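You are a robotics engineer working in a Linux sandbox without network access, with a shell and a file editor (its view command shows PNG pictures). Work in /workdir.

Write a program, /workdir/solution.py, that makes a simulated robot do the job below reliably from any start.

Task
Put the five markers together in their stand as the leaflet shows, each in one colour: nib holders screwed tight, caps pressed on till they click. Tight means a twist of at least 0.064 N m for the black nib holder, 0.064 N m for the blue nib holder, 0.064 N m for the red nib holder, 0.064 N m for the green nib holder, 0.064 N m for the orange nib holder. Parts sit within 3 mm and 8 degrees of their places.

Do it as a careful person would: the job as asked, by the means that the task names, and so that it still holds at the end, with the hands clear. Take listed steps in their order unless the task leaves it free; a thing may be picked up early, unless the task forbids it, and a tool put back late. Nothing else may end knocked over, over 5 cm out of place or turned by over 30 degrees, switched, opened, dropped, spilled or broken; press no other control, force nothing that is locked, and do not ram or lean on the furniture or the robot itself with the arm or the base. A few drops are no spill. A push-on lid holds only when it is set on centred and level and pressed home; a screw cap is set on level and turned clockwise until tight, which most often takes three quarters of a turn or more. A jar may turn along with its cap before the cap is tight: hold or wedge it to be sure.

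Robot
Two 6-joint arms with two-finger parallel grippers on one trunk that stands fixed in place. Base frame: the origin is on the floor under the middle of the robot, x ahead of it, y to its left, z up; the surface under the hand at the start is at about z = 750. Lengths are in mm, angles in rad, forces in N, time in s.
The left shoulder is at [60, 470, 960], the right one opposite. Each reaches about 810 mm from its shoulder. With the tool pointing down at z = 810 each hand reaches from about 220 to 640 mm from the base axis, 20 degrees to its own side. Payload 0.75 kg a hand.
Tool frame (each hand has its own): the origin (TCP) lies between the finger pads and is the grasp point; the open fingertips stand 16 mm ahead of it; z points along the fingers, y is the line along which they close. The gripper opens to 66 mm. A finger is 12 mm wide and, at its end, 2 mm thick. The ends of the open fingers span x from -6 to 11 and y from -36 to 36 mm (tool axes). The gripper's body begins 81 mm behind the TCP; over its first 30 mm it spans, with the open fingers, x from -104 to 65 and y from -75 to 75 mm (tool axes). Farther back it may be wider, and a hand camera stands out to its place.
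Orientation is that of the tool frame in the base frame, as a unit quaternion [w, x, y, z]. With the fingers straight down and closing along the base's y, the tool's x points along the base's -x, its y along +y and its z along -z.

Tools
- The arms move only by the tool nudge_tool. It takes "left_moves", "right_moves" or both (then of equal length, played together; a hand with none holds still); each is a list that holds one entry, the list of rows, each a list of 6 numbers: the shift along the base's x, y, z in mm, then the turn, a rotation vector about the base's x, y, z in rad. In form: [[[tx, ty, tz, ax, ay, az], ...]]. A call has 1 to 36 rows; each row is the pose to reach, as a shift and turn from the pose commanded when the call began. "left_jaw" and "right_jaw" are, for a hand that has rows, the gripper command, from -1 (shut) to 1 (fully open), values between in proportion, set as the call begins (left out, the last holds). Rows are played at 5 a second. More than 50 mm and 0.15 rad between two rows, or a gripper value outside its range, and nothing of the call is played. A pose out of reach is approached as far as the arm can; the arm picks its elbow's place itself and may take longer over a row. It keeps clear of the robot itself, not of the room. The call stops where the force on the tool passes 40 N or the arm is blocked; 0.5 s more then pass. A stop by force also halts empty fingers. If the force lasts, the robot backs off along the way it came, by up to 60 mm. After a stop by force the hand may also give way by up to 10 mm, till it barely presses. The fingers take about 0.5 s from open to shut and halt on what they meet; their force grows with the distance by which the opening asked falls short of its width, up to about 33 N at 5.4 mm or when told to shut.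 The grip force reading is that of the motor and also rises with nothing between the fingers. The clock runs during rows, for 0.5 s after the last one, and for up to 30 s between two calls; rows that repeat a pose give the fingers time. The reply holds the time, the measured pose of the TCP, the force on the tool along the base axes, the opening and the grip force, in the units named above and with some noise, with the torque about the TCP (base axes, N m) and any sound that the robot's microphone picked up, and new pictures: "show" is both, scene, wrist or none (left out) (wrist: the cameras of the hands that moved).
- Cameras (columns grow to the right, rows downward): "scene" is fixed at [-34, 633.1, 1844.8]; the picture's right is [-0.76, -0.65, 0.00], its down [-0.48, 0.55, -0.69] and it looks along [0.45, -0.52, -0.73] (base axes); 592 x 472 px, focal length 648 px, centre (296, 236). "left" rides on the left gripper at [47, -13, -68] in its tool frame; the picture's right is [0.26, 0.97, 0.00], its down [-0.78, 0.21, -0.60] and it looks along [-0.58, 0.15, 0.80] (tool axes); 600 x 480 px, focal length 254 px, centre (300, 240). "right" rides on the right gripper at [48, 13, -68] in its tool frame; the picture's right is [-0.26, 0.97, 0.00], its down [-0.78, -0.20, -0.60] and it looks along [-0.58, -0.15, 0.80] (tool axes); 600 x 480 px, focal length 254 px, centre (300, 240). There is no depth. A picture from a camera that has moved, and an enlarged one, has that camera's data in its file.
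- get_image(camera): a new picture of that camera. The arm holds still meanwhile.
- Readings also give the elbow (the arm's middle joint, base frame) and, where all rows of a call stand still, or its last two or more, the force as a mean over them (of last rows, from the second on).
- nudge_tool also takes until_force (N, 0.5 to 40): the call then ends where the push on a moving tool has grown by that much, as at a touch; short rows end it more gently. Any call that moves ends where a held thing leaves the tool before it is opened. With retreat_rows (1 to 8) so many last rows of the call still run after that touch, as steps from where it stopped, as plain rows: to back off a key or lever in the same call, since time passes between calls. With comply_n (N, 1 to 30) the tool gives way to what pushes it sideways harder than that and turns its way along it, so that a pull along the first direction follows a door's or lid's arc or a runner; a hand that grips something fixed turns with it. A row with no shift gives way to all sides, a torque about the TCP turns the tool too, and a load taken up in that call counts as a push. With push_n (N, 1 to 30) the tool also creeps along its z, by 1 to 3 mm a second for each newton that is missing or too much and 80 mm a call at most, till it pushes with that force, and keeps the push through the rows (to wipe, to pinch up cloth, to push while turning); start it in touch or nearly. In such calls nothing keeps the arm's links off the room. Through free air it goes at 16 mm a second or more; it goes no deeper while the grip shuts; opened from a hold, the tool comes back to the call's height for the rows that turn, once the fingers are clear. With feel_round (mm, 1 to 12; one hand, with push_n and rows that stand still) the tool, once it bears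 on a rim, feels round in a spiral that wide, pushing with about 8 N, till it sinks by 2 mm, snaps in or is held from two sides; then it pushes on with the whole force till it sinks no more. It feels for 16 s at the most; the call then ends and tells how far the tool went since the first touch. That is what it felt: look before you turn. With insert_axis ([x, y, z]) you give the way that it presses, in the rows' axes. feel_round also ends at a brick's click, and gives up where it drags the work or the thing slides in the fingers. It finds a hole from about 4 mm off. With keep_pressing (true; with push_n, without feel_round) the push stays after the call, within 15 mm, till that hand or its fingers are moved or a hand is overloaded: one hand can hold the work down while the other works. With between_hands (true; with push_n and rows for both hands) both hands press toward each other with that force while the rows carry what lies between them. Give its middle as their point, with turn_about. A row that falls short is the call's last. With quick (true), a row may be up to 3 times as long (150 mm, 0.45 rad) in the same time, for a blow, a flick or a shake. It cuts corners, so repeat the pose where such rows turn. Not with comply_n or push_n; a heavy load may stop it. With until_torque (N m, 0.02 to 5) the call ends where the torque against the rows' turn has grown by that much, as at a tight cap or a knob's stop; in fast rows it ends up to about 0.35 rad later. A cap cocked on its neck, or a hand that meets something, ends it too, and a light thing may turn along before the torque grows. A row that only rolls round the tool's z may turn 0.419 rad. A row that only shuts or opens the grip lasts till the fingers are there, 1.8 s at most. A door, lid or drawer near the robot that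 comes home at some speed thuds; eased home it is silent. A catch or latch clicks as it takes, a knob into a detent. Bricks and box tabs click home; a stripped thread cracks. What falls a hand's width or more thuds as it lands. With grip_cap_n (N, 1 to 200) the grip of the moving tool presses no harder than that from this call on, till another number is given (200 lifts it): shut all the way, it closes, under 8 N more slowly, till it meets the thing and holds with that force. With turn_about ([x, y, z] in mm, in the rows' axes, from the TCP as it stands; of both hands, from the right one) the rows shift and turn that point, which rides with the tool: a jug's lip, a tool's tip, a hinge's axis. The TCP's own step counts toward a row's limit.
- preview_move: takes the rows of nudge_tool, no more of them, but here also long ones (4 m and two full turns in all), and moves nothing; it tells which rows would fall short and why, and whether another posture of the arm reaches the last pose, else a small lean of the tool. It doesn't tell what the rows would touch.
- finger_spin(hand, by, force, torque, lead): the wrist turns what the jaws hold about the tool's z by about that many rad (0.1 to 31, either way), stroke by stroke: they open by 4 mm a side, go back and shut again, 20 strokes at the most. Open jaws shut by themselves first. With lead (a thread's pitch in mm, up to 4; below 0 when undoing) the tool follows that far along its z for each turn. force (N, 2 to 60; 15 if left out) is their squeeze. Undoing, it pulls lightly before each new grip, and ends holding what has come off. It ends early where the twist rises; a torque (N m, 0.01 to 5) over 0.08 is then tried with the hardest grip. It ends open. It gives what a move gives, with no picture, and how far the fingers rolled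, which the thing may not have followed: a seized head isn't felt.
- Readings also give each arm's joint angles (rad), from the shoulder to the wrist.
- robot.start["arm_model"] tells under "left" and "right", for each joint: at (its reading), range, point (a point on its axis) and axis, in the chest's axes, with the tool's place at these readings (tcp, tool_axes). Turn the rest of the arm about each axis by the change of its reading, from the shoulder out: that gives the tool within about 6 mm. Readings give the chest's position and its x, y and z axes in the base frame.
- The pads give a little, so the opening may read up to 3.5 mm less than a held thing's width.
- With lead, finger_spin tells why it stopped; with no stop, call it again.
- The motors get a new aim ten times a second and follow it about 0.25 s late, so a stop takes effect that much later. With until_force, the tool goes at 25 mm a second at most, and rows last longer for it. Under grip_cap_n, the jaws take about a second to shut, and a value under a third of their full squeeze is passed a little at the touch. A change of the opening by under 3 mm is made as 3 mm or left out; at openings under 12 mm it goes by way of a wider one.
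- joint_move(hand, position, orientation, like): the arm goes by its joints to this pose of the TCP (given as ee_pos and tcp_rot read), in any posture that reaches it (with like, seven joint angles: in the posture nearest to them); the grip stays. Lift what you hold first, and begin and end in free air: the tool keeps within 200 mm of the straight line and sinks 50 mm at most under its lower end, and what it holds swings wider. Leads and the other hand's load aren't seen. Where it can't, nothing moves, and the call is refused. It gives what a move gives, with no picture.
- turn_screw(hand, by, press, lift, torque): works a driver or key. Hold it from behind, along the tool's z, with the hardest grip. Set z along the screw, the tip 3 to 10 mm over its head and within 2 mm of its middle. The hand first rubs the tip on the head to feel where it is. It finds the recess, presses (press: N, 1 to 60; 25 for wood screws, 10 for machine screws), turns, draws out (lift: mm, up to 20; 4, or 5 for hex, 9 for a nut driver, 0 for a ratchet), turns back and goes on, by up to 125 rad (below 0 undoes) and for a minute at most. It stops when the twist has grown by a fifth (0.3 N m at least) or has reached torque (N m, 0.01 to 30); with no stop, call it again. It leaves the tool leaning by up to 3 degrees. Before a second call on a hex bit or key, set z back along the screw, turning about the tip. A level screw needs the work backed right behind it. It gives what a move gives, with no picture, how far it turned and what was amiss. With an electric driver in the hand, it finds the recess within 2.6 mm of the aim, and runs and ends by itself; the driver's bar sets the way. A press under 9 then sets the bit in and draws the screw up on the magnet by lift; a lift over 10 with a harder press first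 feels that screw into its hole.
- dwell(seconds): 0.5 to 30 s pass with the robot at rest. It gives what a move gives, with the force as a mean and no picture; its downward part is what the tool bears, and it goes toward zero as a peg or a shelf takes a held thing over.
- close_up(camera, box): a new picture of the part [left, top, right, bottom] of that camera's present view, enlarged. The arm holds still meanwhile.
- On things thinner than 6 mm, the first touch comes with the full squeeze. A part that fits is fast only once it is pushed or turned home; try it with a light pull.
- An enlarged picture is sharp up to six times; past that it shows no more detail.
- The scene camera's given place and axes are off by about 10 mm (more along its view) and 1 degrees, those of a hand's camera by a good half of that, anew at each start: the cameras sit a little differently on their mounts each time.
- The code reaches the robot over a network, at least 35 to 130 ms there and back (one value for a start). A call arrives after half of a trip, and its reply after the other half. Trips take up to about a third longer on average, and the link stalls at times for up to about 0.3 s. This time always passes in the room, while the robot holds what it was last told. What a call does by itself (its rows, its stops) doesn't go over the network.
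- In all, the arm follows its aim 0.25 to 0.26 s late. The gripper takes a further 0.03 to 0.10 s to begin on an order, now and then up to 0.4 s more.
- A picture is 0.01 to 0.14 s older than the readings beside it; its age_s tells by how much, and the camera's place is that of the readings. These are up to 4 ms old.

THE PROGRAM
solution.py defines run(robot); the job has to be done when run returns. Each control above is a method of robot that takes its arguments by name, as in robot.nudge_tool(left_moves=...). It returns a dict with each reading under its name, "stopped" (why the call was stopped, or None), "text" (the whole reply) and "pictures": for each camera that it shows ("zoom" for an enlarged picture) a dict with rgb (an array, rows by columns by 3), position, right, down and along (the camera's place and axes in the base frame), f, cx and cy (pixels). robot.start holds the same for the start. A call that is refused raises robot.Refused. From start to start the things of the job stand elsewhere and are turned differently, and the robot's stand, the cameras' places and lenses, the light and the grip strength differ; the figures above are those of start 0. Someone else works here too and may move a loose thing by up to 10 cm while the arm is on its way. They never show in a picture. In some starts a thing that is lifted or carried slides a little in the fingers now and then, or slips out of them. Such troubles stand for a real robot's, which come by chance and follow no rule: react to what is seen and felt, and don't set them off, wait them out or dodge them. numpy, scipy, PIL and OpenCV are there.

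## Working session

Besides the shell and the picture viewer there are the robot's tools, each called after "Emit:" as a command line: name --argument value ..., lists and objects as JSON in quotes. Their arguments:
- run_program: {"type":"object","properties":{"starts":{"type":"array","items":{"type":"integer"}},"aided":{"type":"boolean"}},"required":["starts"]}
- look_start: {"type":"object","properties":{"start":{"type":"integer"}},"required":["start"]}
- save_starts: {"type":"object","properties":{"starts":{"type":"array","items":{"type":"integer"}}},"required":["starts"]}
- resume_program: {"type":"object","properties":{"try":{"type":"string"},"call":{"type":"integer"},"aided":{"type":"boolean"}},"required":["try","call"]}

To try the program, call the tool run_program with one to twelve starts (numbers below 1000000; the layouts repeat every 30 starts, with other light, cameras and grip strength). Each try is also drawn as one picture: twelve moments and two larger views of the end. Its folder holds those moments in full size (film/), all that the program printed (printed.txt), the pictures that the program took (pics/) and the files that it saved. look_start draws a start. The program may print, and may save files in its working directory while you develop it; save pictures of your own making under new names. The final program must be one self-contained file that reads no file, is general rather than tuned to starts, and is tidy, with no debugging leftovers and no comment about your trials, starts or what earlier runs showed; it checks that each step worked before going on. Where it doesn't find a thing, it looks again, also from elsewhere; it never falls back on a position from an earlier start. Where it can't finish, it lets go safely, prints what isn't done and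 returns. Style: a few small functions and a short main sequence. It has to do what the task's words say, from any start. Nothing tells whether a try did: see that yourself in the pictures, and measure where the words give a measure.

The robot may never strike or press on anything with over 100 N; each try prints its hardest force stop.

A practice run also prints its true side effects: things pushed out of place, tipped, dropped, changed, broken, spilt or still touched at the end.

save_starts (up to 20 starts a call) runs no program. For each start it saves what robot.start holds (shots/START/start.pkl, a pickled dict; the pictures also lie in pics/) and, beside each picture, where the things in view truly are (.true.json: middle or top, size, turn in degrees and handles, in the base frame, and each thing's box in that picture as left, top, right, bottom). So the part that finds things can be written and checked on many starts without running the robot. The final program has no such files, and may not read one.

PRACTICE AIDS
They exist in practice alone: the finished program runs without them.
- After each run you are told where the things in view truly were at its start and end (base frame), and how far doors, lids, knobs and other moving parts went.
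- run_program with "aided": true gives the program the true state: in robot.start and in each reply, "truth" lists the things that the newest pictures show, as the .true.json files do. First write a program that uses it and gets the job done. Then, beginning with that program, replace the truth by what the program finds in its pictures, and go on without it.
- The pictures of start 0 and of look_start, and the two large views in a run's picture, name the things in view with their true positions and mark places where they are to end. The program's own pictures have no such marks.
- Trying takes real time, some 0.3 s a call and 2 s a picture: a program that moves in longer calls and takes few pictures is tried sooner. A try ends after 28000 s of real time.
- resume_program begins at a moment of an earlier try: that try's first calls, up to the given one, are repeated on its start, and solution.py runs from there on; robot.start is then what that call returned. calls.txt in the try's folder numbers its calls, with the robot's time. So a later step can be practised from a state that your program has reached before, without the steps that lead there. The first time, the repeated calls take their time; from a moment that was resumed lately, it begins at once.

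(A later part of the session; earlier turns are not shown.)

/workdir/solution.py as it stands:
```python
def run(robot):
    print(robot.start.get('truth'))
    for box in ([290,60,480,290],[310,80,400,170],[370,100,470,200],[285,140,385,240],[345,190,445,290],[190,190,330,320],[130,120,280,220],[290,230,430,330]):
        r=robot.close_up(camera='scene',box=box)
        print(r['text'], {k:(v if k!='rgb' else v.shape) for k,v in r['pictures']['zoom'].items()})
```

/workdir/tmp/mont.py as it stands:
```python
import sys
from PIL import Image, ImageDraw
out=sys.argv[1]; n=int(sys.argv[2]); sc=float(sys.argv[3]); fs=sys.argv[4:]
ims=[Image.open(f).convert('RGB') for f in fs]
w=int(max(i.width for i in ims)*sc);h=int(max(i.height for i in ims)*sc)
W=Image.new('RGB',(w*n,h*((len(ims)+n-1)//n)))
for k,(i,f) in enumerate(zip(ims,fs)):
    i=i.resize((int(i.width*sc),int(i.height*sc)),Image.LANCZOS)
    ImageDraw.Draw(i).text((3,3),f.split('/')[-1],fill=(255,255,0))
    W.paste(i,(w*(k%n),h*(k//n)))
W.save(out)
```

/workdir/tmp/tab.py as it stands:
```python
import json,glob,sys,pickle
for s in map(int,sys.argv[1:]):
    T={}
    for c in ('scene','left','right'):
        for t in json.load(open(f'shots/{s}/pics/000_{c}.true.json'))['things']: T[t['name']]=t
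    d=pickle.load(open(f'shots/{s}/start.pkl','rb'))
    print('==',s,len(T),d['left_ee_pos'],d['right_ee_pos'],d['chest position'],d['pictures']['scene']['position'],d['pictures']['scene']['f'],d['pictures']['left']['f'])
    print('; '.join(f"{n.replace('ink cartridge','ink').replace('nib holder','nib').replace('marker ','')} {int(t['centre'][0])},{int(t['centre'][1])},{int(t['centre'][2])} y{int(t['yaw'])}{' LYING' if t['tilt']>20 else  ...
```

View /workdir/tmp/m.png

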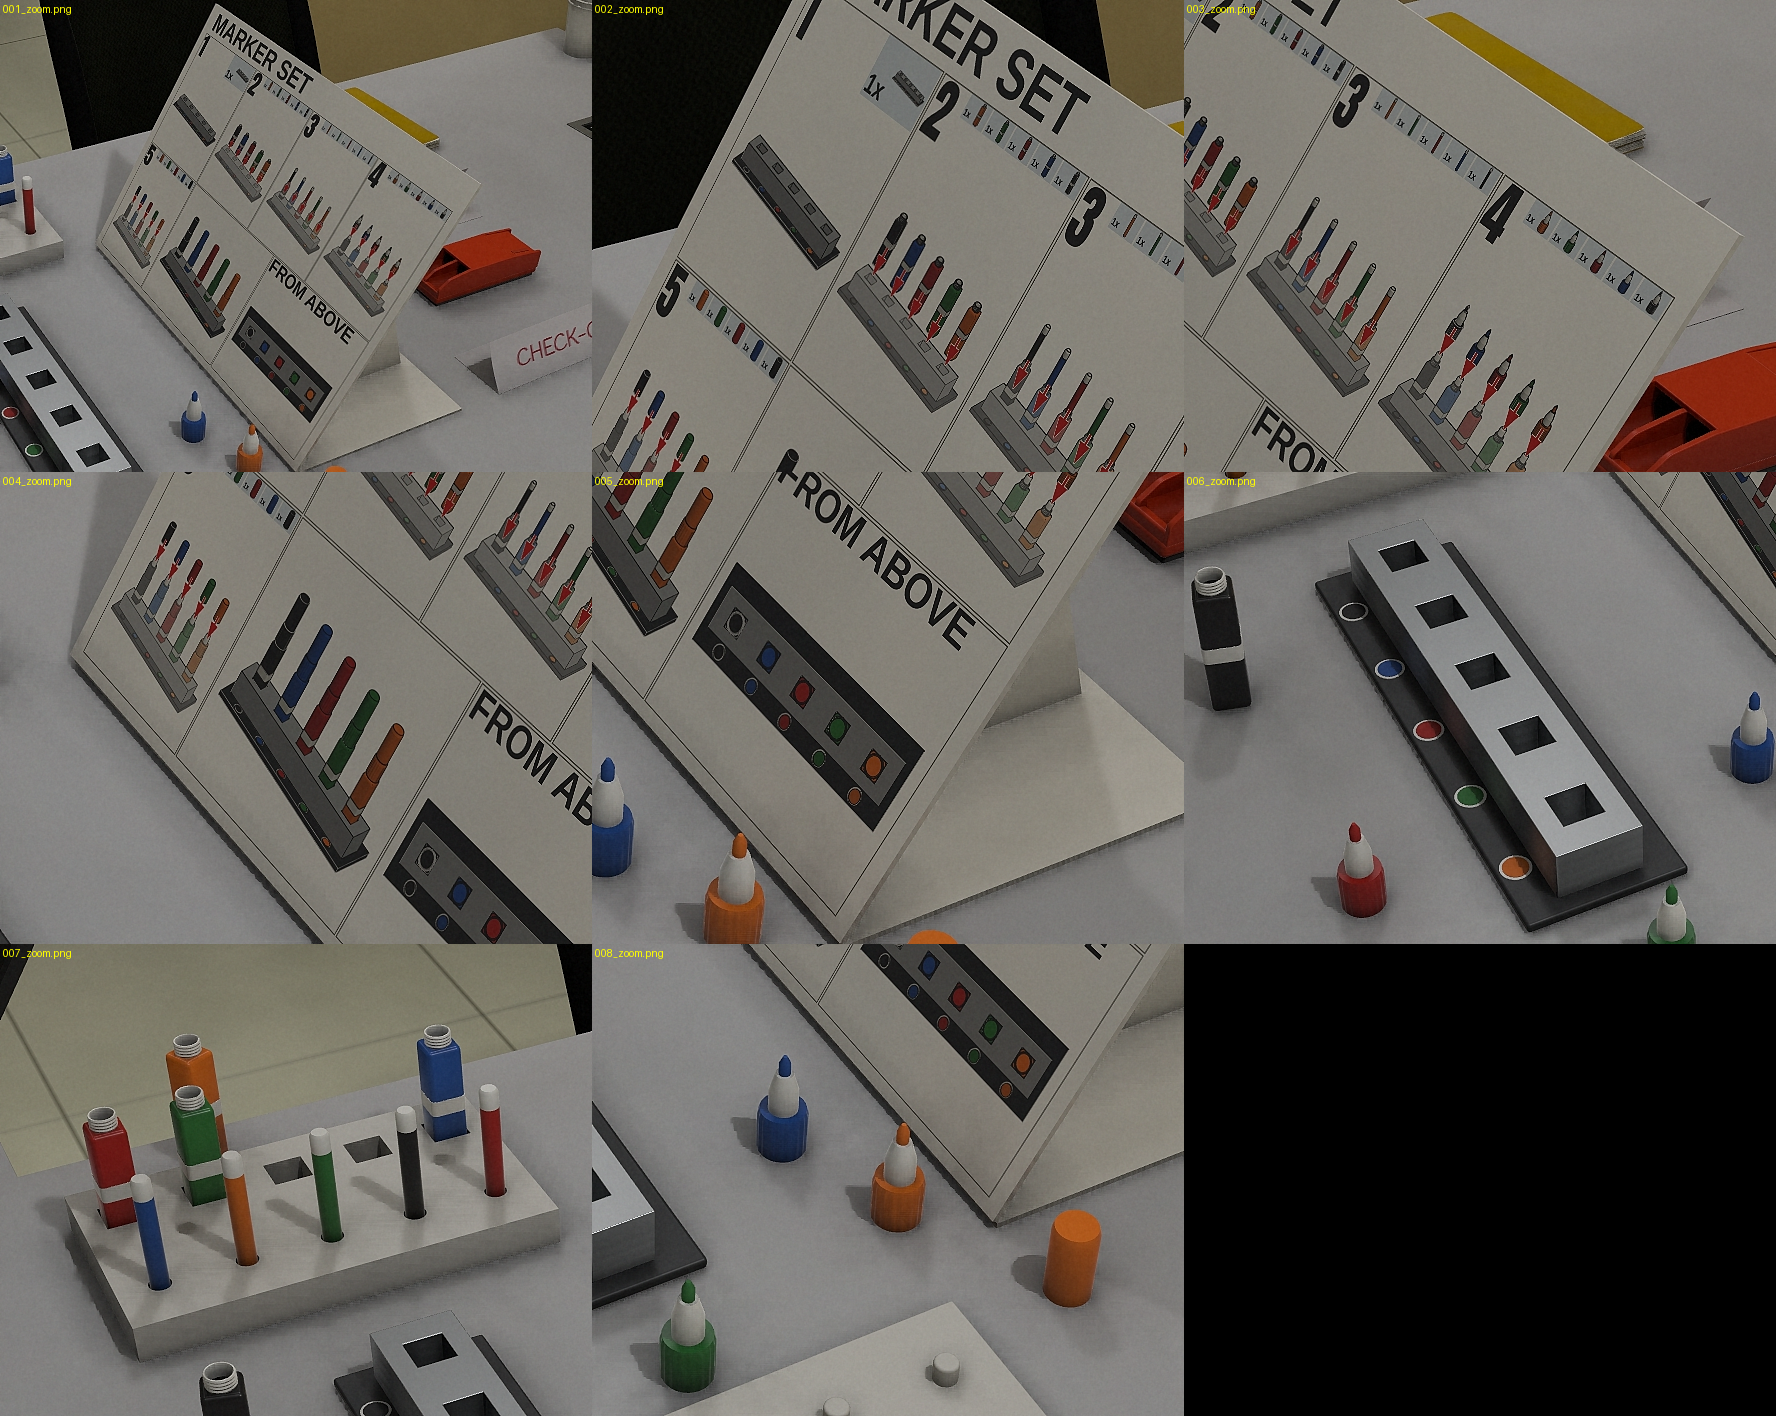

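Emit:
look_start --start 6

```text
time: 0.0
left_ee_pos: [337.8, 100.2, 1011.3]
left_tcp_rot: [-0.005, 0.004, 1.0, 0.005]
left_force: [0.3, -0.5, 0.2]
left_moment: [0.06, 0.01, -0.02]
left_gripper_width: 66.1
left_grasp_force: 0.0
left_joint angles: [0.925, 0.375, 0.0, 1.216, 0.003, 1.566, 0.918]
left_elbow: [160.1, 338.1, 1217.0]
right_ee_pos: [273.6, -92.8, 1085.3]
right_tcp_rot: [-0.004, -0.003, 1.0, -0.008]
right_force: [-0.1, -0.1, 0.4]
right_moment: [0.03, -0.01, -0.01]
right_gripper_width: 66.1
right_grasp_force: 0.1
right_joint angles: [1.056, 0.284, 0.0, 1.105, 0.0, 1.768, 1.051]
right_elbow: [130.0, -347.0, 1231.1]
chest position: [-0.1, -0.3, 960.0]
chest axes: [[1.0, -0.0002, 0.0], [0.0002, 1.0, 0.0], [0.0, 0.0, 1.0]]
pictures: runs/003_start6/pics/000_scene.png, runs/003_start6/pics/000_right.png, runs/003_start6/pics/000_left.png
```

View /workdir/tmp/scenes1.png

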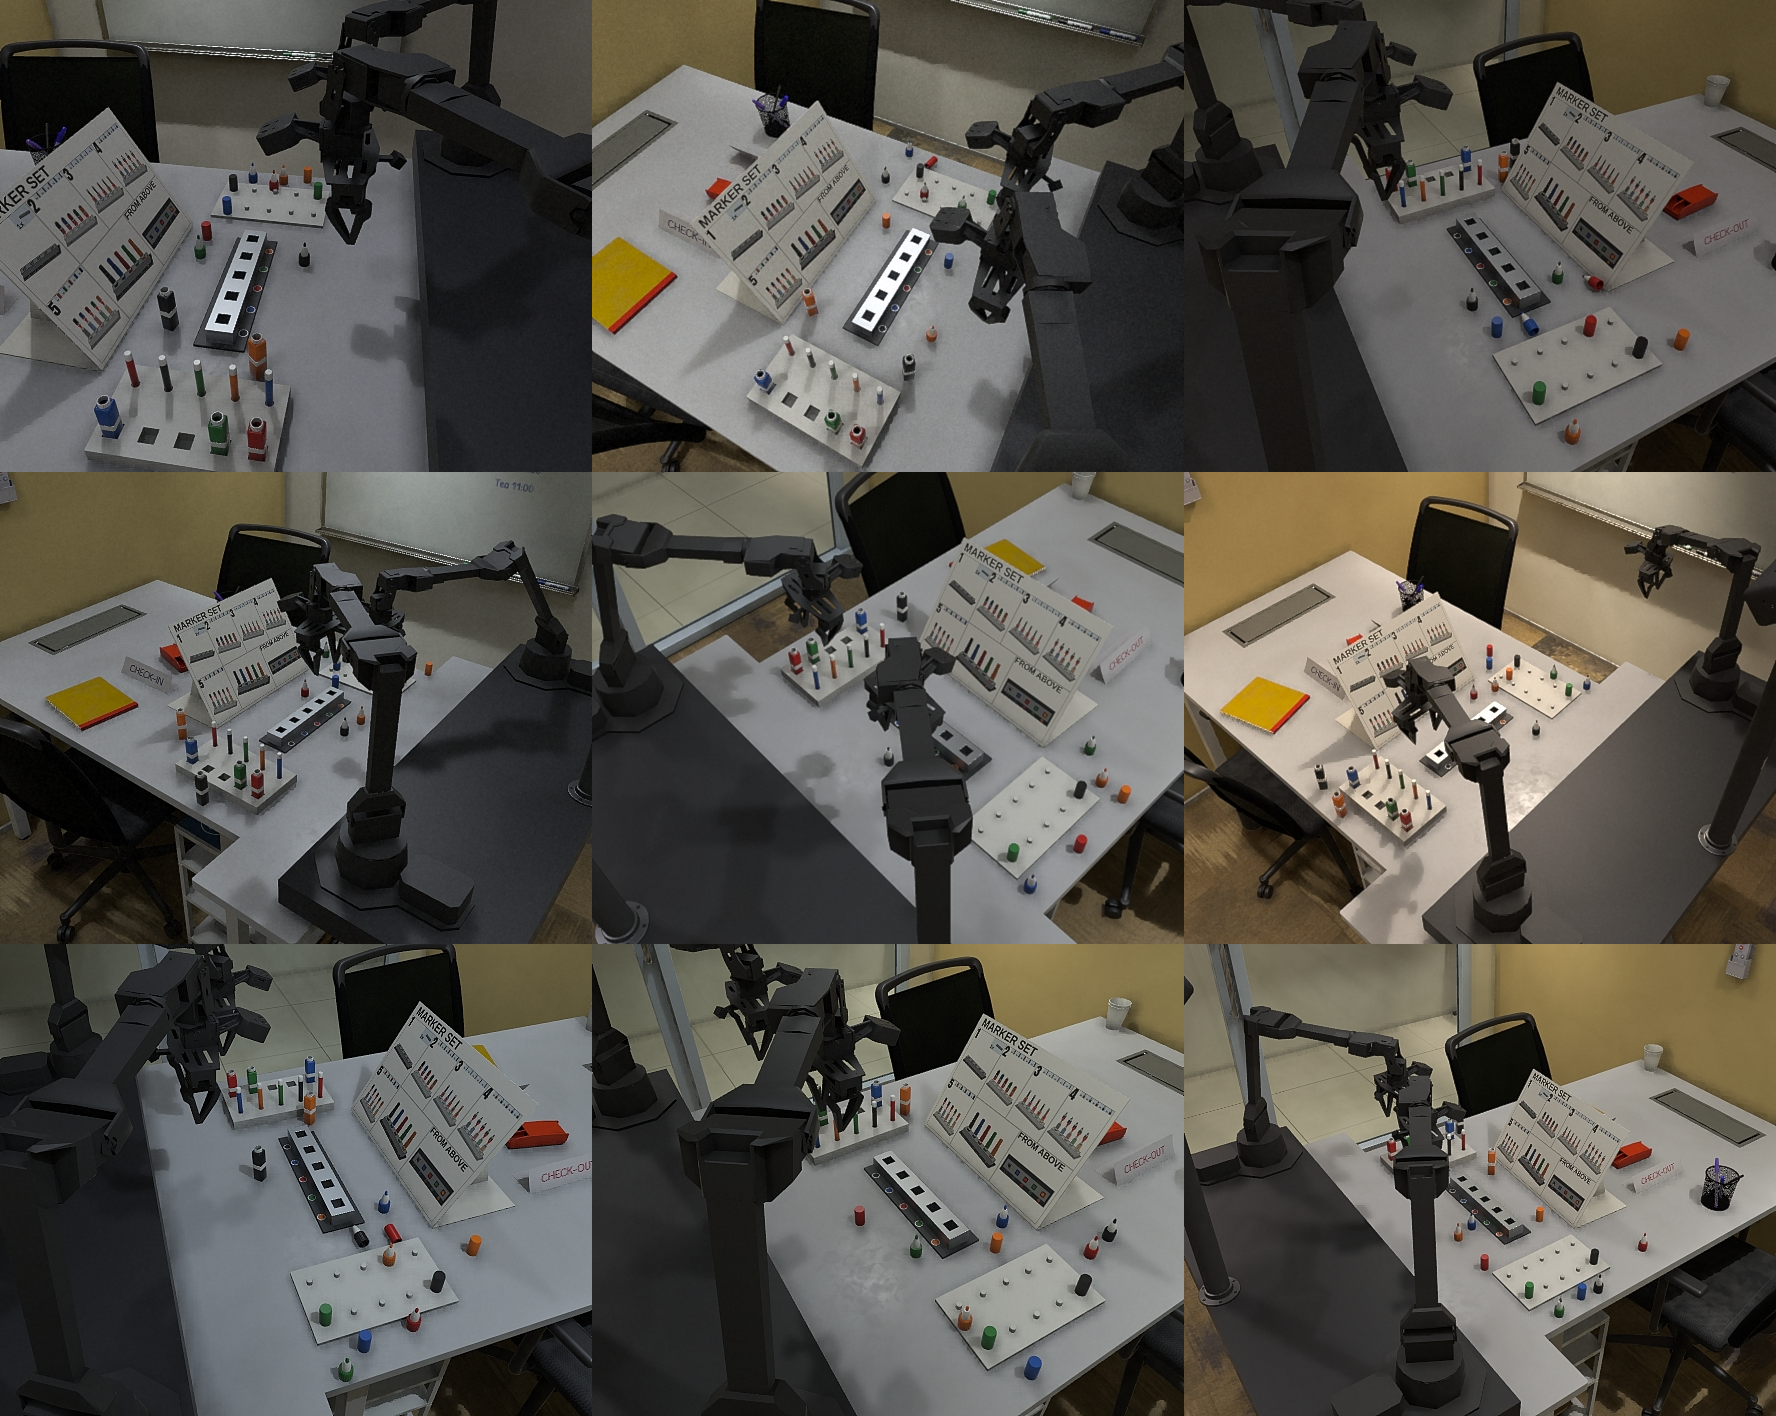

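View /workdir/runs/002_start6/film.png

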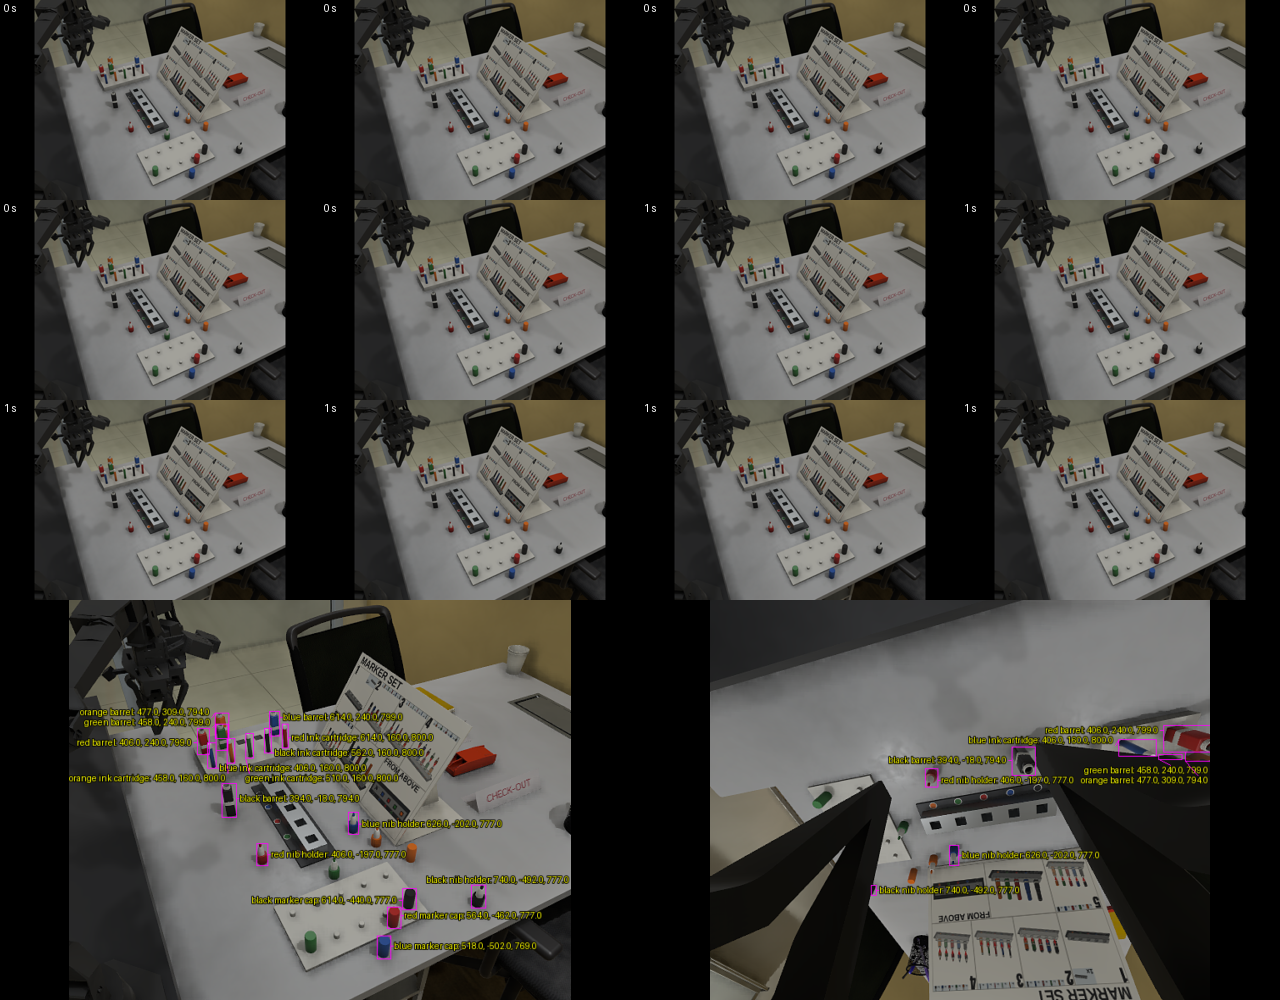

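```bash
cd /workdir; python3 tmp/tab.py 12 13 14 15 16 17 18 19 | sed -E 's/(black|green|orange|red) ink [^;]*; //g; s/(green|red) barrel [^;]*; //g'; cat shots/*/pics/*.true.json | grep -o '"name": "[^"]*"' | sort | uniq -c
```

```text
== 12 16 [340.9, 241.2, 1078.3] [349.6, -40.2, 968.6] [0.1, -0.2, 960.1] [-342.4 1247.5 1769.7] 648.4 254.3
black barrel 506,468,794 y-4; blue barrel 614,390,799 y-90; orange barrel 728,314,794 y50; blue ink 406,310,800 y-90; black cap 614,-290,777 y-90; blue cap 555,-146,769 y129; red cap 552,-316,777 y158; black nib 401,38,777 y-124; blue nib 607,-230,785 y16; red nib 600,-54,777 y-89
== 13 16 [373.1, 187.1, 1019.7] [331.5, -120.3, 999.9] [-0.0, -0.2, 960.0] [-155.3 -652.  1885.7] 648.4 254.3
black barrel 736,320,794 y-82; blue barrel 614,340,799 y-90; orange barrel 609,161,794 y-99; blue ink 406,260,800 y-90; black cap 614,-340,777 y-90; blue cap 415,-76,769 y-112; red cap 518,-413,769 y146; black nib 391,-6,777 y58; blue nib 384,-402,777 y-142; red nib 407,-166,777 y-16
== 14 16 [439.1, 321.4, 1011.7] [385.8, -625.0, 957.2] [-0.1, 0.1, 960.0] [-396.1 1004.5 2142.6] 648.4 254.3
black barrel 689,492,794 y140; blue barrel 614,440,799 y-90; orange barrel 578,517,794 y101; blue ink 406,360,800 y-90; black cap 614,-240,777 y-90; blue cap 680,-178,769 y-29; red cap 722,-227,769 y92; black nib 382,-51,777 y39; blue nib 385,-308,777 y-165; red nib 623,-42,777 y147
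== 15 16 [367.7, 197.5, 1007.5] [275.1, -87.5, 1066.0] [-0.0, 0.2, 959.9] [ 228.7 -747.1 1504.6] 508.7 254.3
black barrel 396,40,794 y-140; blue barrel 614,340,799 y-90; orange barrel 563,194,794 y34; blue ink 406,260,800 y-90; black cap 614,-340,777 y-90; blue cap 450,-400,769 y20; red cap 595,-206,760 y3 LYING; black nib 532,-183,761 y2 LYING; blue nib 611,-132,777 y101; red nib 543,-390,777 y-162
== 16 16 [307.9, 173.9, 1053.3] [334.3, -112.0, 1051.0] [0.2, 0.0, 960.1] [  79.5 -720.3 1503.8] 496.8 254.3
black barrel 480,314,794 y-122; blue barrel 614,240,799 y-90; orange barrel 675,197,794 y-62; blue ink 406,160,800 y-90; black cap 633,-446,777 y-92; blue cap 454,-512,769 y168; red cap 383,-87,769 y41; black nib 783,-381,777 y5; blue nib 628,-243,777 y-167; red nib 718,-393,777 y-37
== 17 16 [361.4, 208.8, 1000.3] [283.8, -52.5, 1028.9] [-0.0, -0.1, 960.0] [ -314.9 -1167.   1891.8] 648.4 254.3
black barrel 680,384,794 y-99; blue barrel 614,340,799 y-90; orange barrel 631,132,794 y49; blue ink 406,260,800 y-90; black cap 614,-340,777 y-90; blue cap 512,-408,769 y58; red cap 378,-195,769 y171; black nib 561,-415,777 y-175; blue nib 438,-47,777 y176; red nib 761,-368,777 y72
== 18 16 [460.2, 373.4, 1010.7] [335.2, -107.0, 993.1] [0.2, 0.0, 960.0] [ -102.3 -1028.   2203.6] 648.4 254.3
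black barrel 376,428,794 y-142; blue barrel 614,340,799 y-90; orange barrel 626,125,794 y-71; blue ink 406,260,800 y-90; black cap 614,-340,777 y-90; blue cap 494,-392,769 y-100; red cap 674,-293,769 y69; black nib 594,-141,777 y-164; blue nib 395,23,777 y-42; red nib 549,-411,777 y-58
== 19 16 [332.6, 118.4, 999.3] [332.0, -118.8, 1039.4] [-0.1, 0.1, 960.1] [  59.   -43.7 2151.1] 648.4 254.3
black barrel 714,263,794 y-55; blue barrel 610,347,799 y-90; orange barrel 427,48,794 y-31; blue ink 402,268,800 y-90; black cap 618,-336,777 y-90; blue cap 439,-286,777 y106; red cap 761,-310,769 y-74; black nib 715,-323,777 y16; blue nib 499,-403,777 y164; red nib 378,37,777 y-3
     60 "name": "black barrel"
     60 "name": "black ink cartridge"
     60 "name": "black marker cap"
     60 "name": "black nib holder"
     60 "name": "blue barrel"
     60 "name": "blue ink cartridge"
     57 "name": "blue marker cap"
     60 "name": "blue nib holder"
     60 "name": "green barrel"
     60 "name": "green ink cartridge"
      3 "name": "green nib holder"
     60 "name": "orange barrel"
     60 "name": "orange ink cartridge"
     60 "name": "red barrel"
     60 "name": "red ink cartridge"
     60 "name": "red marker cap"
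     60 "name": "red nib holder"
```

```bash
cd /workdir; mkdir -p dev; cat > dev/base0.py <<'E'
import numpy as np, pickle, time, os
from scipy.spatial.transform import Rotation as Rot
SH={'left':np.array([60,470,960.]),'right':np.array([60,-470,960.])}
def tool_rot(h,t): return Rot.from_euler('ZY',[h,-t],degrees=True).as_matrix()@np.diag([-1.,1,-1])
class Bot:
    def __init__(s,robot):
        s.r=robot; s.last=robot.start; s.log=[]; s.t0=time.time(); s.rec('start',{},robot.start)
    def rec(s,name,kw,r):
        d={k:v for k,v in r.items() if k!='pictures'}
        d['pictures']={c:{k:v for k,v in p.items() if k!='rgb'} for c,p in r.get('pictures',{}).items()}
        d['call']=(name,kw); d['wall']=time.time()-s.t0
        s.log.append(d)
    def call(s,name,**kw):
        r=getattr(s.r,name)(**kw); s.rec(name,kw,r)
        if 'left_ee_pos' in r: s.last=r
        return r
    def pose(s,h):
        q=s.last[h+'_tcp_rot']; return np.array(s.last[h+'_ee_pos']),Rot.from_quat([*q[1:],q[0]]).as_matrix()
    def rows(s,h,rows,jaw=None,**kw):
        kw[h+'_moves']=[[list(map(float,r)) for r in rows]]
        if jaw is not None: kw[h+'_jaw']=jaw
        return s.call('nudge_tool',**kw)
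    def move(s,h,p,R,jaw=None,step=35,**kw):
        p0,R0=s.pose(h); d=np.r_[np.array(p)-p0,Rot.from_matrix(R@R0.T).as_rotvec()]
        n=int(max(1,np.ceil(np.linalg.norm(d[:3])/step),np.ceil(np.linalg.norm(d[3:])/.12)))
        r=s.rows(h,[d*(i+1)/n for i in range(n)],jaw,**kw)
        p1,R1=s.pose(h)
        print(len(s.log)-1,h,'to',np.round(p,1),'err',np.round(p1-p,1),np.round(np.degrees(Rot.from_matrix(R1@R.T).as_rotvec()),1),'F',r[h+'_force'],r['stopped'])
        return r
    def save(s): pickle.dump(s.log,open('log.pkl','wb'))
E
cat > dev/e1.py <<'E'
def run(robot):
    b=Bot(robot)
    print(os.getcwd(),os.cpu_count())
    try:
        Z=[[0]*6]
        for j in (0.3,-0.35,-1):
            r=b.call('nudge_tool',left_moves=[Z*2],right_moves=[Z*2],left_jaw=j,right_jaw=j,show='wrist')
            print(r['text'])
        for h,sg in (('left',1),('right',-1)):
            p0,R0=b.pose(h)
            for p,hd,t in (([430,100,950],0,0),([480,130,900],0,0),([480,130,900],-45,0),([480,60,880],-45,20),([500,30,880],-45,35),([500,30,880],0,35),([500,30,880],-80,35),([500,0,900],-45,50),([450,0,980],-30,30),([500,300,950],0,0),([600,300,950],0,30),([400,400,950],0,0),([400,400,950],-60,0)):
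                p=np.array(p)*[1,sg,1.]
                b.move(h,p,tool_rot(hd*sg,t))
                b.move(h,p,tool_rot(hd*sg,t),show='wrist')
            b.move(h,[500,30*sg,900],tool_rot(-45*sg,35))
            if h=='left':
              for ax in range(3):
                for st in (1,)*6+(-1,)*10+(1,)*4:
                    d=np.zeros(6); d[ax]=st
                    a=b.pose(h)[0]; r=b.rows(h,[d]); print(ax,st,np.round(b.pose(h)[0]-a,1),r[h+'_force'])
            b.move(h,[300,250*sg,1000],R0)
    finally: b.save()
E
cat dev/base0.py dev/e1.py > solution.py
```

```text
(no output)
```

Emit:
run_program --starts '[5]' --aided true

```text
start 5: the program ran to its end; ended at 132 s after 119 calls; force stops 0; side effects: none; picture: runs/004_start5/film.png
truly, at the start (base frame, mm): black barrel middle [537.0, 406.0, 794.0], turned 40.0 degrees; black ink cartridge middle [562.0, 260.0, 800.0], turned -90.0 degrees; blue barrel middle [614.0, 340.0, 799.0], turned -90.0 degrees; blue ink cartridge middle [406.0, 260.0, 800.0], turned -90.0 degrees; red barrel middle [406.0, 340.0, 799.0], turned -90.0 degrees; red ink cartridge middle [614.0, 260.0, 800.0], turned -90.0 degrees; green barrel middle [458.0, 340.0, 799.0], turned -90.0 degrees; green ink cartridge middle [510.0, 260.0, 800.0], turned -90.0 degrees; orange barrel middle [682.0, 361.0, 794.0], turned 91.0 degrees; orange ink cartridge middle [458.0, 260.0, 800.0], turned -90.0 degrees; black nib holder middle [714.0, -380.0, 777.0], turned 180.0 degrees; black marker cap middle [614.0, -340.0, 777.0], turned -90.0 degrees; blue nib holder middle [630.0, -254.0, 785.0], turned -134.0 degrees; blue marker cap middle [403.0, -227.0, 777.0], turned -8.0 degrees; red nib holder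 middle [387.0, -155.0, 777.0], turned 36.0 degrees; red marker cap middle [525.0, -416.0, 769.0], turned -126.0 degrees
truly, at the end (base frame, mm): black barrel middle [537.0, 406.0, 794.0], turned 40.0 degrees; black ink cartridge middle [562.0, 260.0, 800.0], turned -90.0 degrees; blue barrel middle [614.0, 340.0, 799.0], turned -90.0 degrees; blue ink cartridge middle [406.0, 260.0, 800.0], turned -90.0 degrees; red barrel middle [406.0, 340.0, 799.0], turned -90.0 degrees; red ink cartridge middle [614.0, 260.0, 800.0], turned -90.0 degrees; green barrel middle [458.0, 340.0, 799.0], turned -90.0 degrees; green ink cartridge middle [510.0, 260.0, 800.0], turned -90.0 degrees; orange barrel middle [682.0, 361.0, 794.0], turned 91.0 degrees; orange ink cartridge middle [458.0, 260.0, 800.0], turned -90.0 degrees; black nib holder middle [714.0, -380.0, 777.0], turned 180.0 degrees; black marker cap middle [614.0, -340.0, 777.0], turned -90.0 degrees; blue nib holder middle [630.0, -254.0, 785.0], turned -134.0 degrees; blue marker cap middle [403.0, -227.0, 777.0], turned -8.0 degrees; red nib holder middle [387.0, -155.0, 777.0], turned 36.0 degrees; green nib holder middle [553.0, -188.0, 777.0], turned -140.0 degrees
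] err [-0.6 -1.7 -2.5] [ 0.   0.3 -0.1] F [-13.7, -13.9, -3.5] None
94 right to [ 480. -130.  900.] err [-2.5  1.  -0.4] [-0.1  0.5  0.3] F [-14.6, -12.0, -1.1] None
95 right to [ 480. -130.  900.] err [-0.1  1.5 -0.6] [ 0.  -0.1  0. ] F [-7.2, -6.2, 0.5] None
96 right to [ 480. -130.  900.] err [0.  0.7 0.1] [ 0.5  0.7 -0.1] F [-15.3, -12.7, -2.2] None
97 right to [ 480. -130.  900.] err [1.5 0.1 0.1] [0.3 0.4 0.3] F [0.9, 1.8, 2.1] None
98 right to [480. -60. 880.] err [ -1.7  -2.1 -13.1] [-1.2  0.7 -0.1] F [13.8, 16.5, -3.5] None
99 right to [480. -60. 880.] err [-1.9 -0.5 -4.3] [-0.2  0.4 -0. ] F [5.1, 5.3, -5.2] None
100 right to [500. -30. 880.] err [4.3 0.6 5.3] [ 0.5 -0.5 -0.1] F [12.7, 11.6, -2.2] None
101 right to [500. -30. 880.] err [ 0.5 -0.1 -0.2] [ 0.2 -0.3 -0.2] F [11.8, 12.4, -3.1] None
102 right to [500. -30. 880.] err [-1.6  0.  10.1] [-0.7 -1.3  0.2] F [-10.3, -15.9, -0.1] None
103 right to [500. -30. 880.] err [-1.5  1.1  1.5] [-0.4 -0.2  0. ] F [-8.4, -10.7, 1.5] None
104 right to [500. -30. 880.] err [ 0.5 -0.8 -1.5] [-0.2  1.5 -0. ] F [-14.9, -10.3, 0.1] None
105 right to [500. -30. 880.] err [ 3.2  0.2 -1.5] [ 0.1  0.5 -0.1] F [9.2, 6.4, 0.8] None
106 right to [500.  -0. 900.] err [ -1.8  -0.2 -13.4] [-1.3  0.8 -0.1] F [12.6, 14.7, -4.7] None
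107 right to [500.  -0. 900.] err [-0.2  0.7 -0.6] [-0.6 -0.6  0.1] F [8.9, 11.9, -4.9] None
108 right to [450.  -0. 980.] err [ 2.  -0.4 15.4] [ 0.5 -1.3  0. ] F [-10.5, -14.4, -4.4] None
109 right to [450.  -0. 980.] err [0.4 1.2 5.9] [ 0.5 -0.5 -0. ] F [-0.9, 0.3, 3.9] None
110 right to [ 500. -300.  950.] err [-1.8 -0.6 -4.2] [-0.3  0.5 -0.5] F [-7.3, -3.4, -2.8] None
111 right to [ 500. -300.  950.] err [-1.2  0.  -0.7] [-0.2  0.6 -0.1] F [-11.6, -4.5, -4.2] None
112 right to [ 600. -300.  950.] err [1.1 3.7 6.4] [ 0.7 -0.5  0.7] F [2.0, 0.8, 4.0] None
113 right to [ 600. -300.  950.] err [0.1 0.1 0.4] [-0.3 -0.4  0.4] F [1.9, 1.0, 5.0] None
114 right to [ 400. -400.  950.] err [ 3.3  0.  -4.5] [-0.3  0.3 -0.3] F [12.1, 3.1, 0.1] None
115 right to [ 400. -400.  950.] err [-0.6 -0.5 -0.3] [-0.1  0.3 -0.3] F [11.1, 3.4, 0.3] None
116 right to [ 400. -400.  950.] err [-4.6 -1.3 -0.1] [1.  1.2 0. ] F [-3.5, -0.5, -4.6] None
117 right to [ 400. -400.  950.] err [-1.5 -1.3  1.5] [0.3 0.4 0. ] F [-7.1, -1.6, -2.6] None
118 right to [500 -30 900] err [ 0.9 -3.6 -6. ] [-1.5 -0.3 -0.5] F [-9.9, -10.2, 1.3] None
119 right to [ 300 -250 1000] err [6.  5.5 5.7] [-0.8 -1.4  0.2] F [7.4, 7.7, 0.5] None
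```

```bash
cd /workdir; d=$(ls -d runs/*/ | tail -1); echo $d; cat $d/printed.txt | sed -n '1,22p;58,200p'
```

```text
runs/004_start5/
/workdir/runs/004_start5 2
time: 1.2
left_ee_pos: [305.3, 177.8, 1095.3]
left_tcp_rot: [-0.006, 0.001, 1.0, 0.005]
left_force: [-1.2, 0.9, -0.3]
left_mean force: [-1.47, 1.23, -0.53]
left_moment: [0.06, -0.1, 0.01]
left_gripper_width: 43.0
left_grasp_force: 0.2
left_joint angles: [0.871, 0.094, 0.0, 1.337, 0.003, 1.726, 0.869]
left_elbow: [116.1, 403.1, 1253.1]
right_ee_pos: [349.2, -45.1, 999.5]
right_tcp_rot: [-0.005, -0.003, 1.0, -0.008]
right_force: [-5.8, -8.1, -4.4]
right_mean force: [-4.93, -7.36, -3.65]
right_moment: [0.28, -0.06, 0.0]
right_gripper_width: 43.0
right_grasp_force: 0.0
right_joint angles: [0.974, 0.602, 0.0, 0.883, 0.0, 1.676, 0.967]
right_elbow: [183.1, -288.9, 1174.0]
left joints allow a turn about the tool's z of: [3.84, -2.094]
right joints allow a turn about the tool's z of: [2.094, -4.014]
right_ee_pos: [349.4, -44.7, 998.2]
right_tcp_rot: [-0.004, -0.003, 1.0, -0.007]
right_force: [9.9, 12.5, 5.4]
right_mean force: [3.91, 5.79, 2.29]
right_moment: [-0.27, 0.13, 0.04]
right_gripper_width: 0.0
right_grasp_force: 25.5
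right_joint angles: [0.974, 0.602, 0.0, 0.888, 0.0, 1.669, 0.967]
right_elbow: [182.9, -288.9, 1173.9]
left joints allow a turn about the tool's z of: [3.84, -2.094]
right joints allow a turn about the tool's z of: [2.094, -4.014]
chest position: [0.0, -0.1, 960.1]
chest axes: [[1.0, 0.0, 0.0], [0.0, 1.0, 0.0], [0.0, 0.0, 1.0]]
4 left to [430. 100. 950.] err [-4.1  3.3 -1.4] [0.3 0.5 0. ] F [-13.0, 13.5, -3.1] None
5 left to [430. 100. 950.] err [ 0.4 -1.  -0.9] [-0.2 -0.1 -0.1] F [-14.0, 13.5, -3.0] None
6 left to [480. 130. 900.] err [-0.7  0.9 -0.4] [0.  0.1 0.3] F [-15.2, 12.8, -0.9] None
7 left to [480. 130. 900.] err [ 1.2 -0.6 -0.1] [-0.1 -0.1  0.1] F [-16.3, 14.3, -1.5] None
8 left to [480. 130. 900.] err [ 0.9 -1.4  0.9] [-0.7  0.4 -0. ] F [-3.5, 2.6, -0.1] None
9 left to [480. 130. 900.] err [ 1.8  1.  -0.4] [-0.   0.3 -0.3] F [5.4, -3.6, 2.5] None
10 left to [480.  60. 880.] err [ -3.    1.5 -14.6] [ 1.4  1.1 -0.2] F [15.5, -15.1, -3.6] None
11 left to [480.  60. 880.] err [-0.7 -0.8 -1.2] [-0.1  0.1  0.2] F [13.2, -13.8, -4.4] None
12 left to [500.  30. 880.] err [ 2.4  2.1 -0.5] [-0.2 -0.3  0.1] F [14.8, -15.1, -4.0] None
13 left to [500.  30. 880.] err [-1.4  0.7 -1.3] [0.2 0.2 0.1] F [2.3, -1.6, -5.6] None
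14 left to [500.  30. 880.] err [ 0.8 -1.1 14.5] [ 0.7 -1.7 -5.8] F [-12.1, 16.5, 0.6] None
15 left to [500.  30. 880.] err [0.1 0.6 1.2] [ 0.4 -0.3 -0. ] F [-11.2, 18.0, 0.1] None
16 left to [500.  30. 880.] err [-2.1 -1.2 -0.7] [-0.2  2.   0.2] F [-15.3, 10.5, 0.4] None
17 left to [500.  30. 880.] err [ 2.7 -0.1 -1.2] [0.3 0.3 0.2] F [4.7, -2.5, 1.1] None
18 left to [500.   0. 900.] err [ -1.1  -0.8 -14.5] [ 1.7  0.5 -0.1] F [12.9, -13.9, -5.3] None
19 left to [500.   0. 900.] err [-0.8 -1.9  0.7] [ 0.1 -0.6  0.1] F [12.3, -14.5, -5.4] None
20 left to [450.   0. 980.] err [ 23.2   0.6 -39.5] [-5.  -7.8 -7.1] F [-0.5, -0.3, -7.1] None
21 left to [450.   0. 980.] err [ 23.3   0.6 -39. ] [-5.  -7.8 -7.1] F [0.3, 0.5, -6.4] None
22 left to [500. 300. 950.] err [-0.1 -0.2 19.3] [ 0.3 -1.8  0.6] F [-13.1, 5.3, -4.1] None
23 left to [500. 300. 950.] err [ 2.5 -2.   6.8] [-0.5 -0.6  0.1] F [1.6, -0.6, 5.6] None
24 left to [600. 300. 950.] err [-1.9 -1.2 -2. ] [-0.1  0.6 -0.4] F [0.1, 0.3, 3.2] None
25 left to [600. 300. 950.] err [-0.7  0.1 -3.1] [ 0.   0.5 -0.1] F [-8.7, 2.7, 1.2] None
26 left to [400. 400. 950.] err [ 5.3  0.6 -0.3] [ 0.5 -0.5  0.2] F [12.2, -2.8, -1.3] None
27 left to [400. 400. 950.] err [-1.4  0.2 -0.7] [0.  0.1 0.2] F [12.7, -3.5, -1.2] None
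28 left to [400. 400. 950.] err [-4.8  0.8 -0.1] [-0.9  1.3  0.1] F [-7.5, 1.1, -4.2] None
29 left to [400. 400. 950.] err [-0.8  1.1  1. ] [-0.1  0.2 -0.3] F [-5.3, 1.2, -2.1] None
30 left to [500  30 900] err [ 1.7  1.9 -3.8] [ 1.3 -0.2  0.8] F [-9.1, 8.9, 1.3] None
0 1 [ 1.  -0.3 -0.5] [-11.5, 13.8, 0.1]
0 1 [ 0.3 -0.4  0. ] [-12.6, 12.3, -0.2]
0 1 [ 0.6 -0.4  0.3] [-13.2, 12.2, 0.0]
0 1 [ 0.7 -0.9 -0.3] [-12.2, 12.1, -0.7]
0 1 [0.2 0.2 0.2] [-12.1, 11.7, -0.6]
0 1 [ 1.4  0.  -0.4] [-14.0, 12.3, 0.6]
0 -1 [0.1 0.2 0. ] [-9.9, 9.5, -0.5]
0 -1 [ 0.1 -0.1  0. ] [-0.7, 1.4, 1.9]
0 -1 [ 0.   0.  -0.1] [1.1, -1.5, 2.1]
0 -1 [-0.2  0.5 -1.3] [7.6, -7.1, 2.2]
0 -1 [-0.7  0.9 -1.9] [8.2, -8.3, 1.4]
0 -1 [-0.1  0.1 -0.4] [8.7, -8.3, 1.0]
0 -1 [-1.4 -0.5 -0.9] [9.6, -8.9, -0.1]
0 -1 [-0.5  0.2 -1. ] [10.9, -9.8, -0.3]
0 -1 [-1.2 -0.3 -0.9] [11.7, -11.0, -0.2]
0 -1 [-0.9  0.5 -1.6] [12.0, -11.9, -1.0]
0 1 [-0.3 -0.2  0. ] [10.1, -10.4, -0.7]
0 1 [-0.1  0.1  0.1] [7.6, -7.4, -1.6]
0 1 [0.  0.  0.1] [-0.8, 1.3, -2.8]
0 1 [ 0.1 -0.1  0.2] [-1.5, 1.6, -2.0]
1 1 [0.1 0.  0.1] [-4.9, 4.1, -2.8]
1 1 [0.5 0.4 0.1] [5.5, -5.9, -1.4]
1 1 [0.  0.1 0.1] [7.0, -8.0, -0.6]
1 1 [-0.3  0.2 -0.6] [10.9, -12.6, -0.9]
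1 1 [ 0.2  2.  -2.1] [12.1, -13.8, -1.7]
1 1 [ 0.5  1.4 -0.5] [13.0, -14.0, -2.5]
1 -1 [0.1 0.2 0.1] [7.7, -8.4, -3.3]
1 -1 [0.  0.  0.2] [3.1, -1.8, -2.4]
1 -1 [0.1 0.  0.2] [3.9, -2.9, -2.9]
1 -1 [0.1 0.  0.1] [-2.4, 3.8, -3.8]
1 -1 [-0.3 -1.1  1.5] [-5.6, 7.1, -3.1]
1 -1 [ 0.  -1.   0.9] [-7.2, 7.7, -3.0]
1 -1 [ 0.5 -1.9  2.6] [-8.4, 9.6, -2.5]
1 -1 [ 0.1 -0.1  0.2] [-8.1, 8.9, -2.2]
1 -1 [ 0.1 -1.2  2.3] [-10.6, 11.3, -1.3]
1 -1 [ 0.4 -1.5  1.8] [-11.8, 13.1, -0.2]
1 1 [ 0.1 -0.2  0. ] [-2.8, 2.2, 1.4]
1 1 [-0.1  0.   0. ] [1.9, -2.0, 0.9]
1 1 [ 0.   0.1 -0.1] [2.2, -2.0, 1.8]
1 1 [ 0.   0.  -0.3] [5.1, -5.8, 0.9]
2 1 [-0.1  0.  -0.1] [3.0, -3.4, 0.0]
2 1 [-0.1  0.2 -0.1] [2.5, -3.4, 0.2]
2 1 [-0.2  0.2 -0.2] [2.7, -3.8, -1.3]
2 1 [-0.2  0.2 -0.1] [4.0, -5.7, -1.5]
2 1 [-0.5  0.5 -0.4] [-0.6, 0.2, -2.4]
2 1 [-0.1  0.3  0. ] [2.2, -4.1, -2.8]
2 -1 [0.  0.1 0.1] [6.7, -7.4, -0.9]
2 -1 [ 0.1 -0.1  0.1] [7.7, -7.8, -1.4]
2 -1 [ 0.1 -0.2  0.2] [7.3, -8.0, 0.5]
2 -1 [ 0.1 -0.1  0. ] [6.0, -5.9, 0.9]
2 -1 [ 0.  -0.2  0. ] [5.4, -5.5, 1.4]
2 -1 [ 0.3 -0.3  0.2] [2.8, -3.5, 1.2]
2 -1 [ 0.   0.  -0.1] [2.8, -2.5, 1.5]
2 -1 [ 0.5 -0.3  0.1] [6.5, -7.6, 1.8]
2 -1 [ 0.   0.1 -0.2] [5.7, -5.3, 1.7]
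2 -1 [ 0.2 -0.2  0. ] [4.5, -4.7, 2.9]
2 1 [-0.1  0.1 -0.2] [3.7, -3.5, 2.1]
2 1 [-0.1  0.  -0.1] [4.1, -3.7, 2.0]
2 1 [-0.1  0.1 -0.1] [3.0, -2.8, 1.0]
2 1 [-0.3  0.4 -0.4] [0.2, -1.2, -1.4]
91 left to [ 300  250 1000] err [ 4.7 -3.2  6.7] [ 0.7 -0.7 -0.5] F [8.1, -8.4, 1.9] None
92 right to [ 430. -100.  950.] err [-0.4 -2.3  3.5] [ 0.2 -0.2 -0.3] F [4.8, 4.6, 3.4] None
93 right to [ 430. -100.  950.] err [-0.6 -1.7 -2.5] [ 0.   0.3 -0.1] F [-13.7, -13.9, -3.5] None
94 right to [ 480. -130.  900.] err [-2.5  1.  -0.4] [-0.1  0.5  0.3] F [-14.6, -12.0, -1.1] None
95 right to [ 480. -130.  900.] err [-0.1  1.5 -0.6] [ 0.  -0.1  0. ] F [-7.2, -6.2, 0.5] None
96 right to [ 480. -130.  900.] err [0.  0.7 0.1] [ 0.5  0.7 -0.1] F [-15.3, -12.7, -2.2] None
97 right to [ 480. -130.  900.] err [1.5 0.1 0.1] [0.3 0.4 0.3] F [0.9, 1.8, 2.1] None
98 right to [480. -60. 880.] err [ -1.7  -2.1 -13.1] [-1.2  0.7 -0.1] F [13.8, 16.5, -3.5] None
99 right to [480. -60. 880.] err [-1.9 -0.5 -4.3] [-0.2  0.4 -0. ] F [5.1, 5.3, -5.2] None
100 right to [500. -30. 880.] err [4.3 0.6 5.3] [ 0.5 -0.5 -0.1] F [12.7, 11.6, -2.2] None
101 right to [500. -30. 880.] err [ 0.5 -0.1 -0.2] [ 0.2 -0.3 -0.2] F [11.8, 12.4, -3.1] None
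102 right to [500. -30. 880.] err [-1.6  0.  10.1] [-0.7 -1.3  0.2] F [-10.3, -15.9, -0.1] None
103 right to [500. -30. 880.] err [-1.5  1.1  1.5] [-0.4 -0.2  0. ] F [-8.4, -10.7, 1.5] None
104 right to [500. -30. 880.] err [ 0.5 -0.8 -1.5] [-0.2  1.5 -0. ] F [-14.9, -10.3, 0.1] None
105 right to [500. -30. 880.] err [ 3.2  0.2 -1.5] [ 0.1  0.5 -0.1] F [9.2, 6.4, 0.8] None
106 right to [500.  -0. 900.] err [ -1.8  -0.2 -13.4] [-1.3  0.8 -0.1] F [12.6, 14.7, -4.7] None
107 right to [500.  -0. 900.] err [-0.2  0.7 -0.6] [-0.6 -0.6  0.1] F [8.9, 11.9, -4.9] None
108 right to [450.  -0. 980.] err [ 2.  -0.4 15.4] [ 0.5 -1.3  0. ] F [-10.5, -14.4, -4.4] None
109 right to [450.  -0. 980.] err [0.4 1.2 5.9] [ 0.5 -0.5 -0. ] F [-0.9, 0.3, 3.9] None
110 right to [ 500. -300.  950.] err [-1.8 -0.6 -4.2] [-0.3  0.5 -0.5] F [-7.3, -3.4, -2.8] None
111 right to [ 500. -300.  950.] err [-1.2  0.  -0.7] [-0.2  0.6 -0.1] F [-11.6, -4.5, -4.2] None
112 right to [ 600. -300.  950.] err [1.1 3.7 6.4] [ 0.7 -0.5  0.7] F [2.0, 0.8, 4.0] None
113 right to [ 600. -300.  950.] err [0.1 0.1 0.4] [-0.3 -0.4  0.4] F [1.9, 1.0, 5.0] None
114 right to [ 400. -400.  950.] err [ 3.3  0.  -4.5] [-0.3  0.3 -0.3] F [12.1, 3.1, 0.1] None
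115 right to [ 400. -400.  950.] err [-0.6 -0.5 -0.3] [-0.1  0.3 -0.3] F [11.1, 3.4, 0.3] None
116 right to [ 400. -400.  950.] err [-4.6 -1.3 -0.1] [1.  1.2 0. ] F [-3.5, -0.5, -4.6] None
117 right to [ 400. -400.  950.] err [-1.5 -1.3  1.5] [0.3 0.4 0. ] F [-7.1, -1.6, -2.6] None
118 right to [500 -30 900] err [ 0.9 -3.6 -6. ] [-1.5 -0.3 -0.5] F [-9.9, -10.2, 1.3] None
119 right to [ 300 -250 1000] err [6.  5.5 5.7] [-0.8 -1.4  0.2] F [7.4, 7.7, 0.5] None
```

```bash
cd /workdir; d=runs/004_start5/pics; python3 tmp/mont.py tmp/m.png 3 1 $d/001_left.png $d/002_left.png $d/003_right.png $d/005_left.png $d/009_left.png $d/013_left.png $d/019_left.png $d/023_left.png $d/111_right.png
```

```text
Traceback (most recent call last):
  File "/workdir/tmp/mont.py", line 4, in <module>
    ims=[Image.open(f).convert('RGB') for f in fs]
         ~~~~~~~~~~^^^
FileNotFoundError: [Errno 2] No such file or directory: 'runs/004_start5/pics/005_left.png'
```

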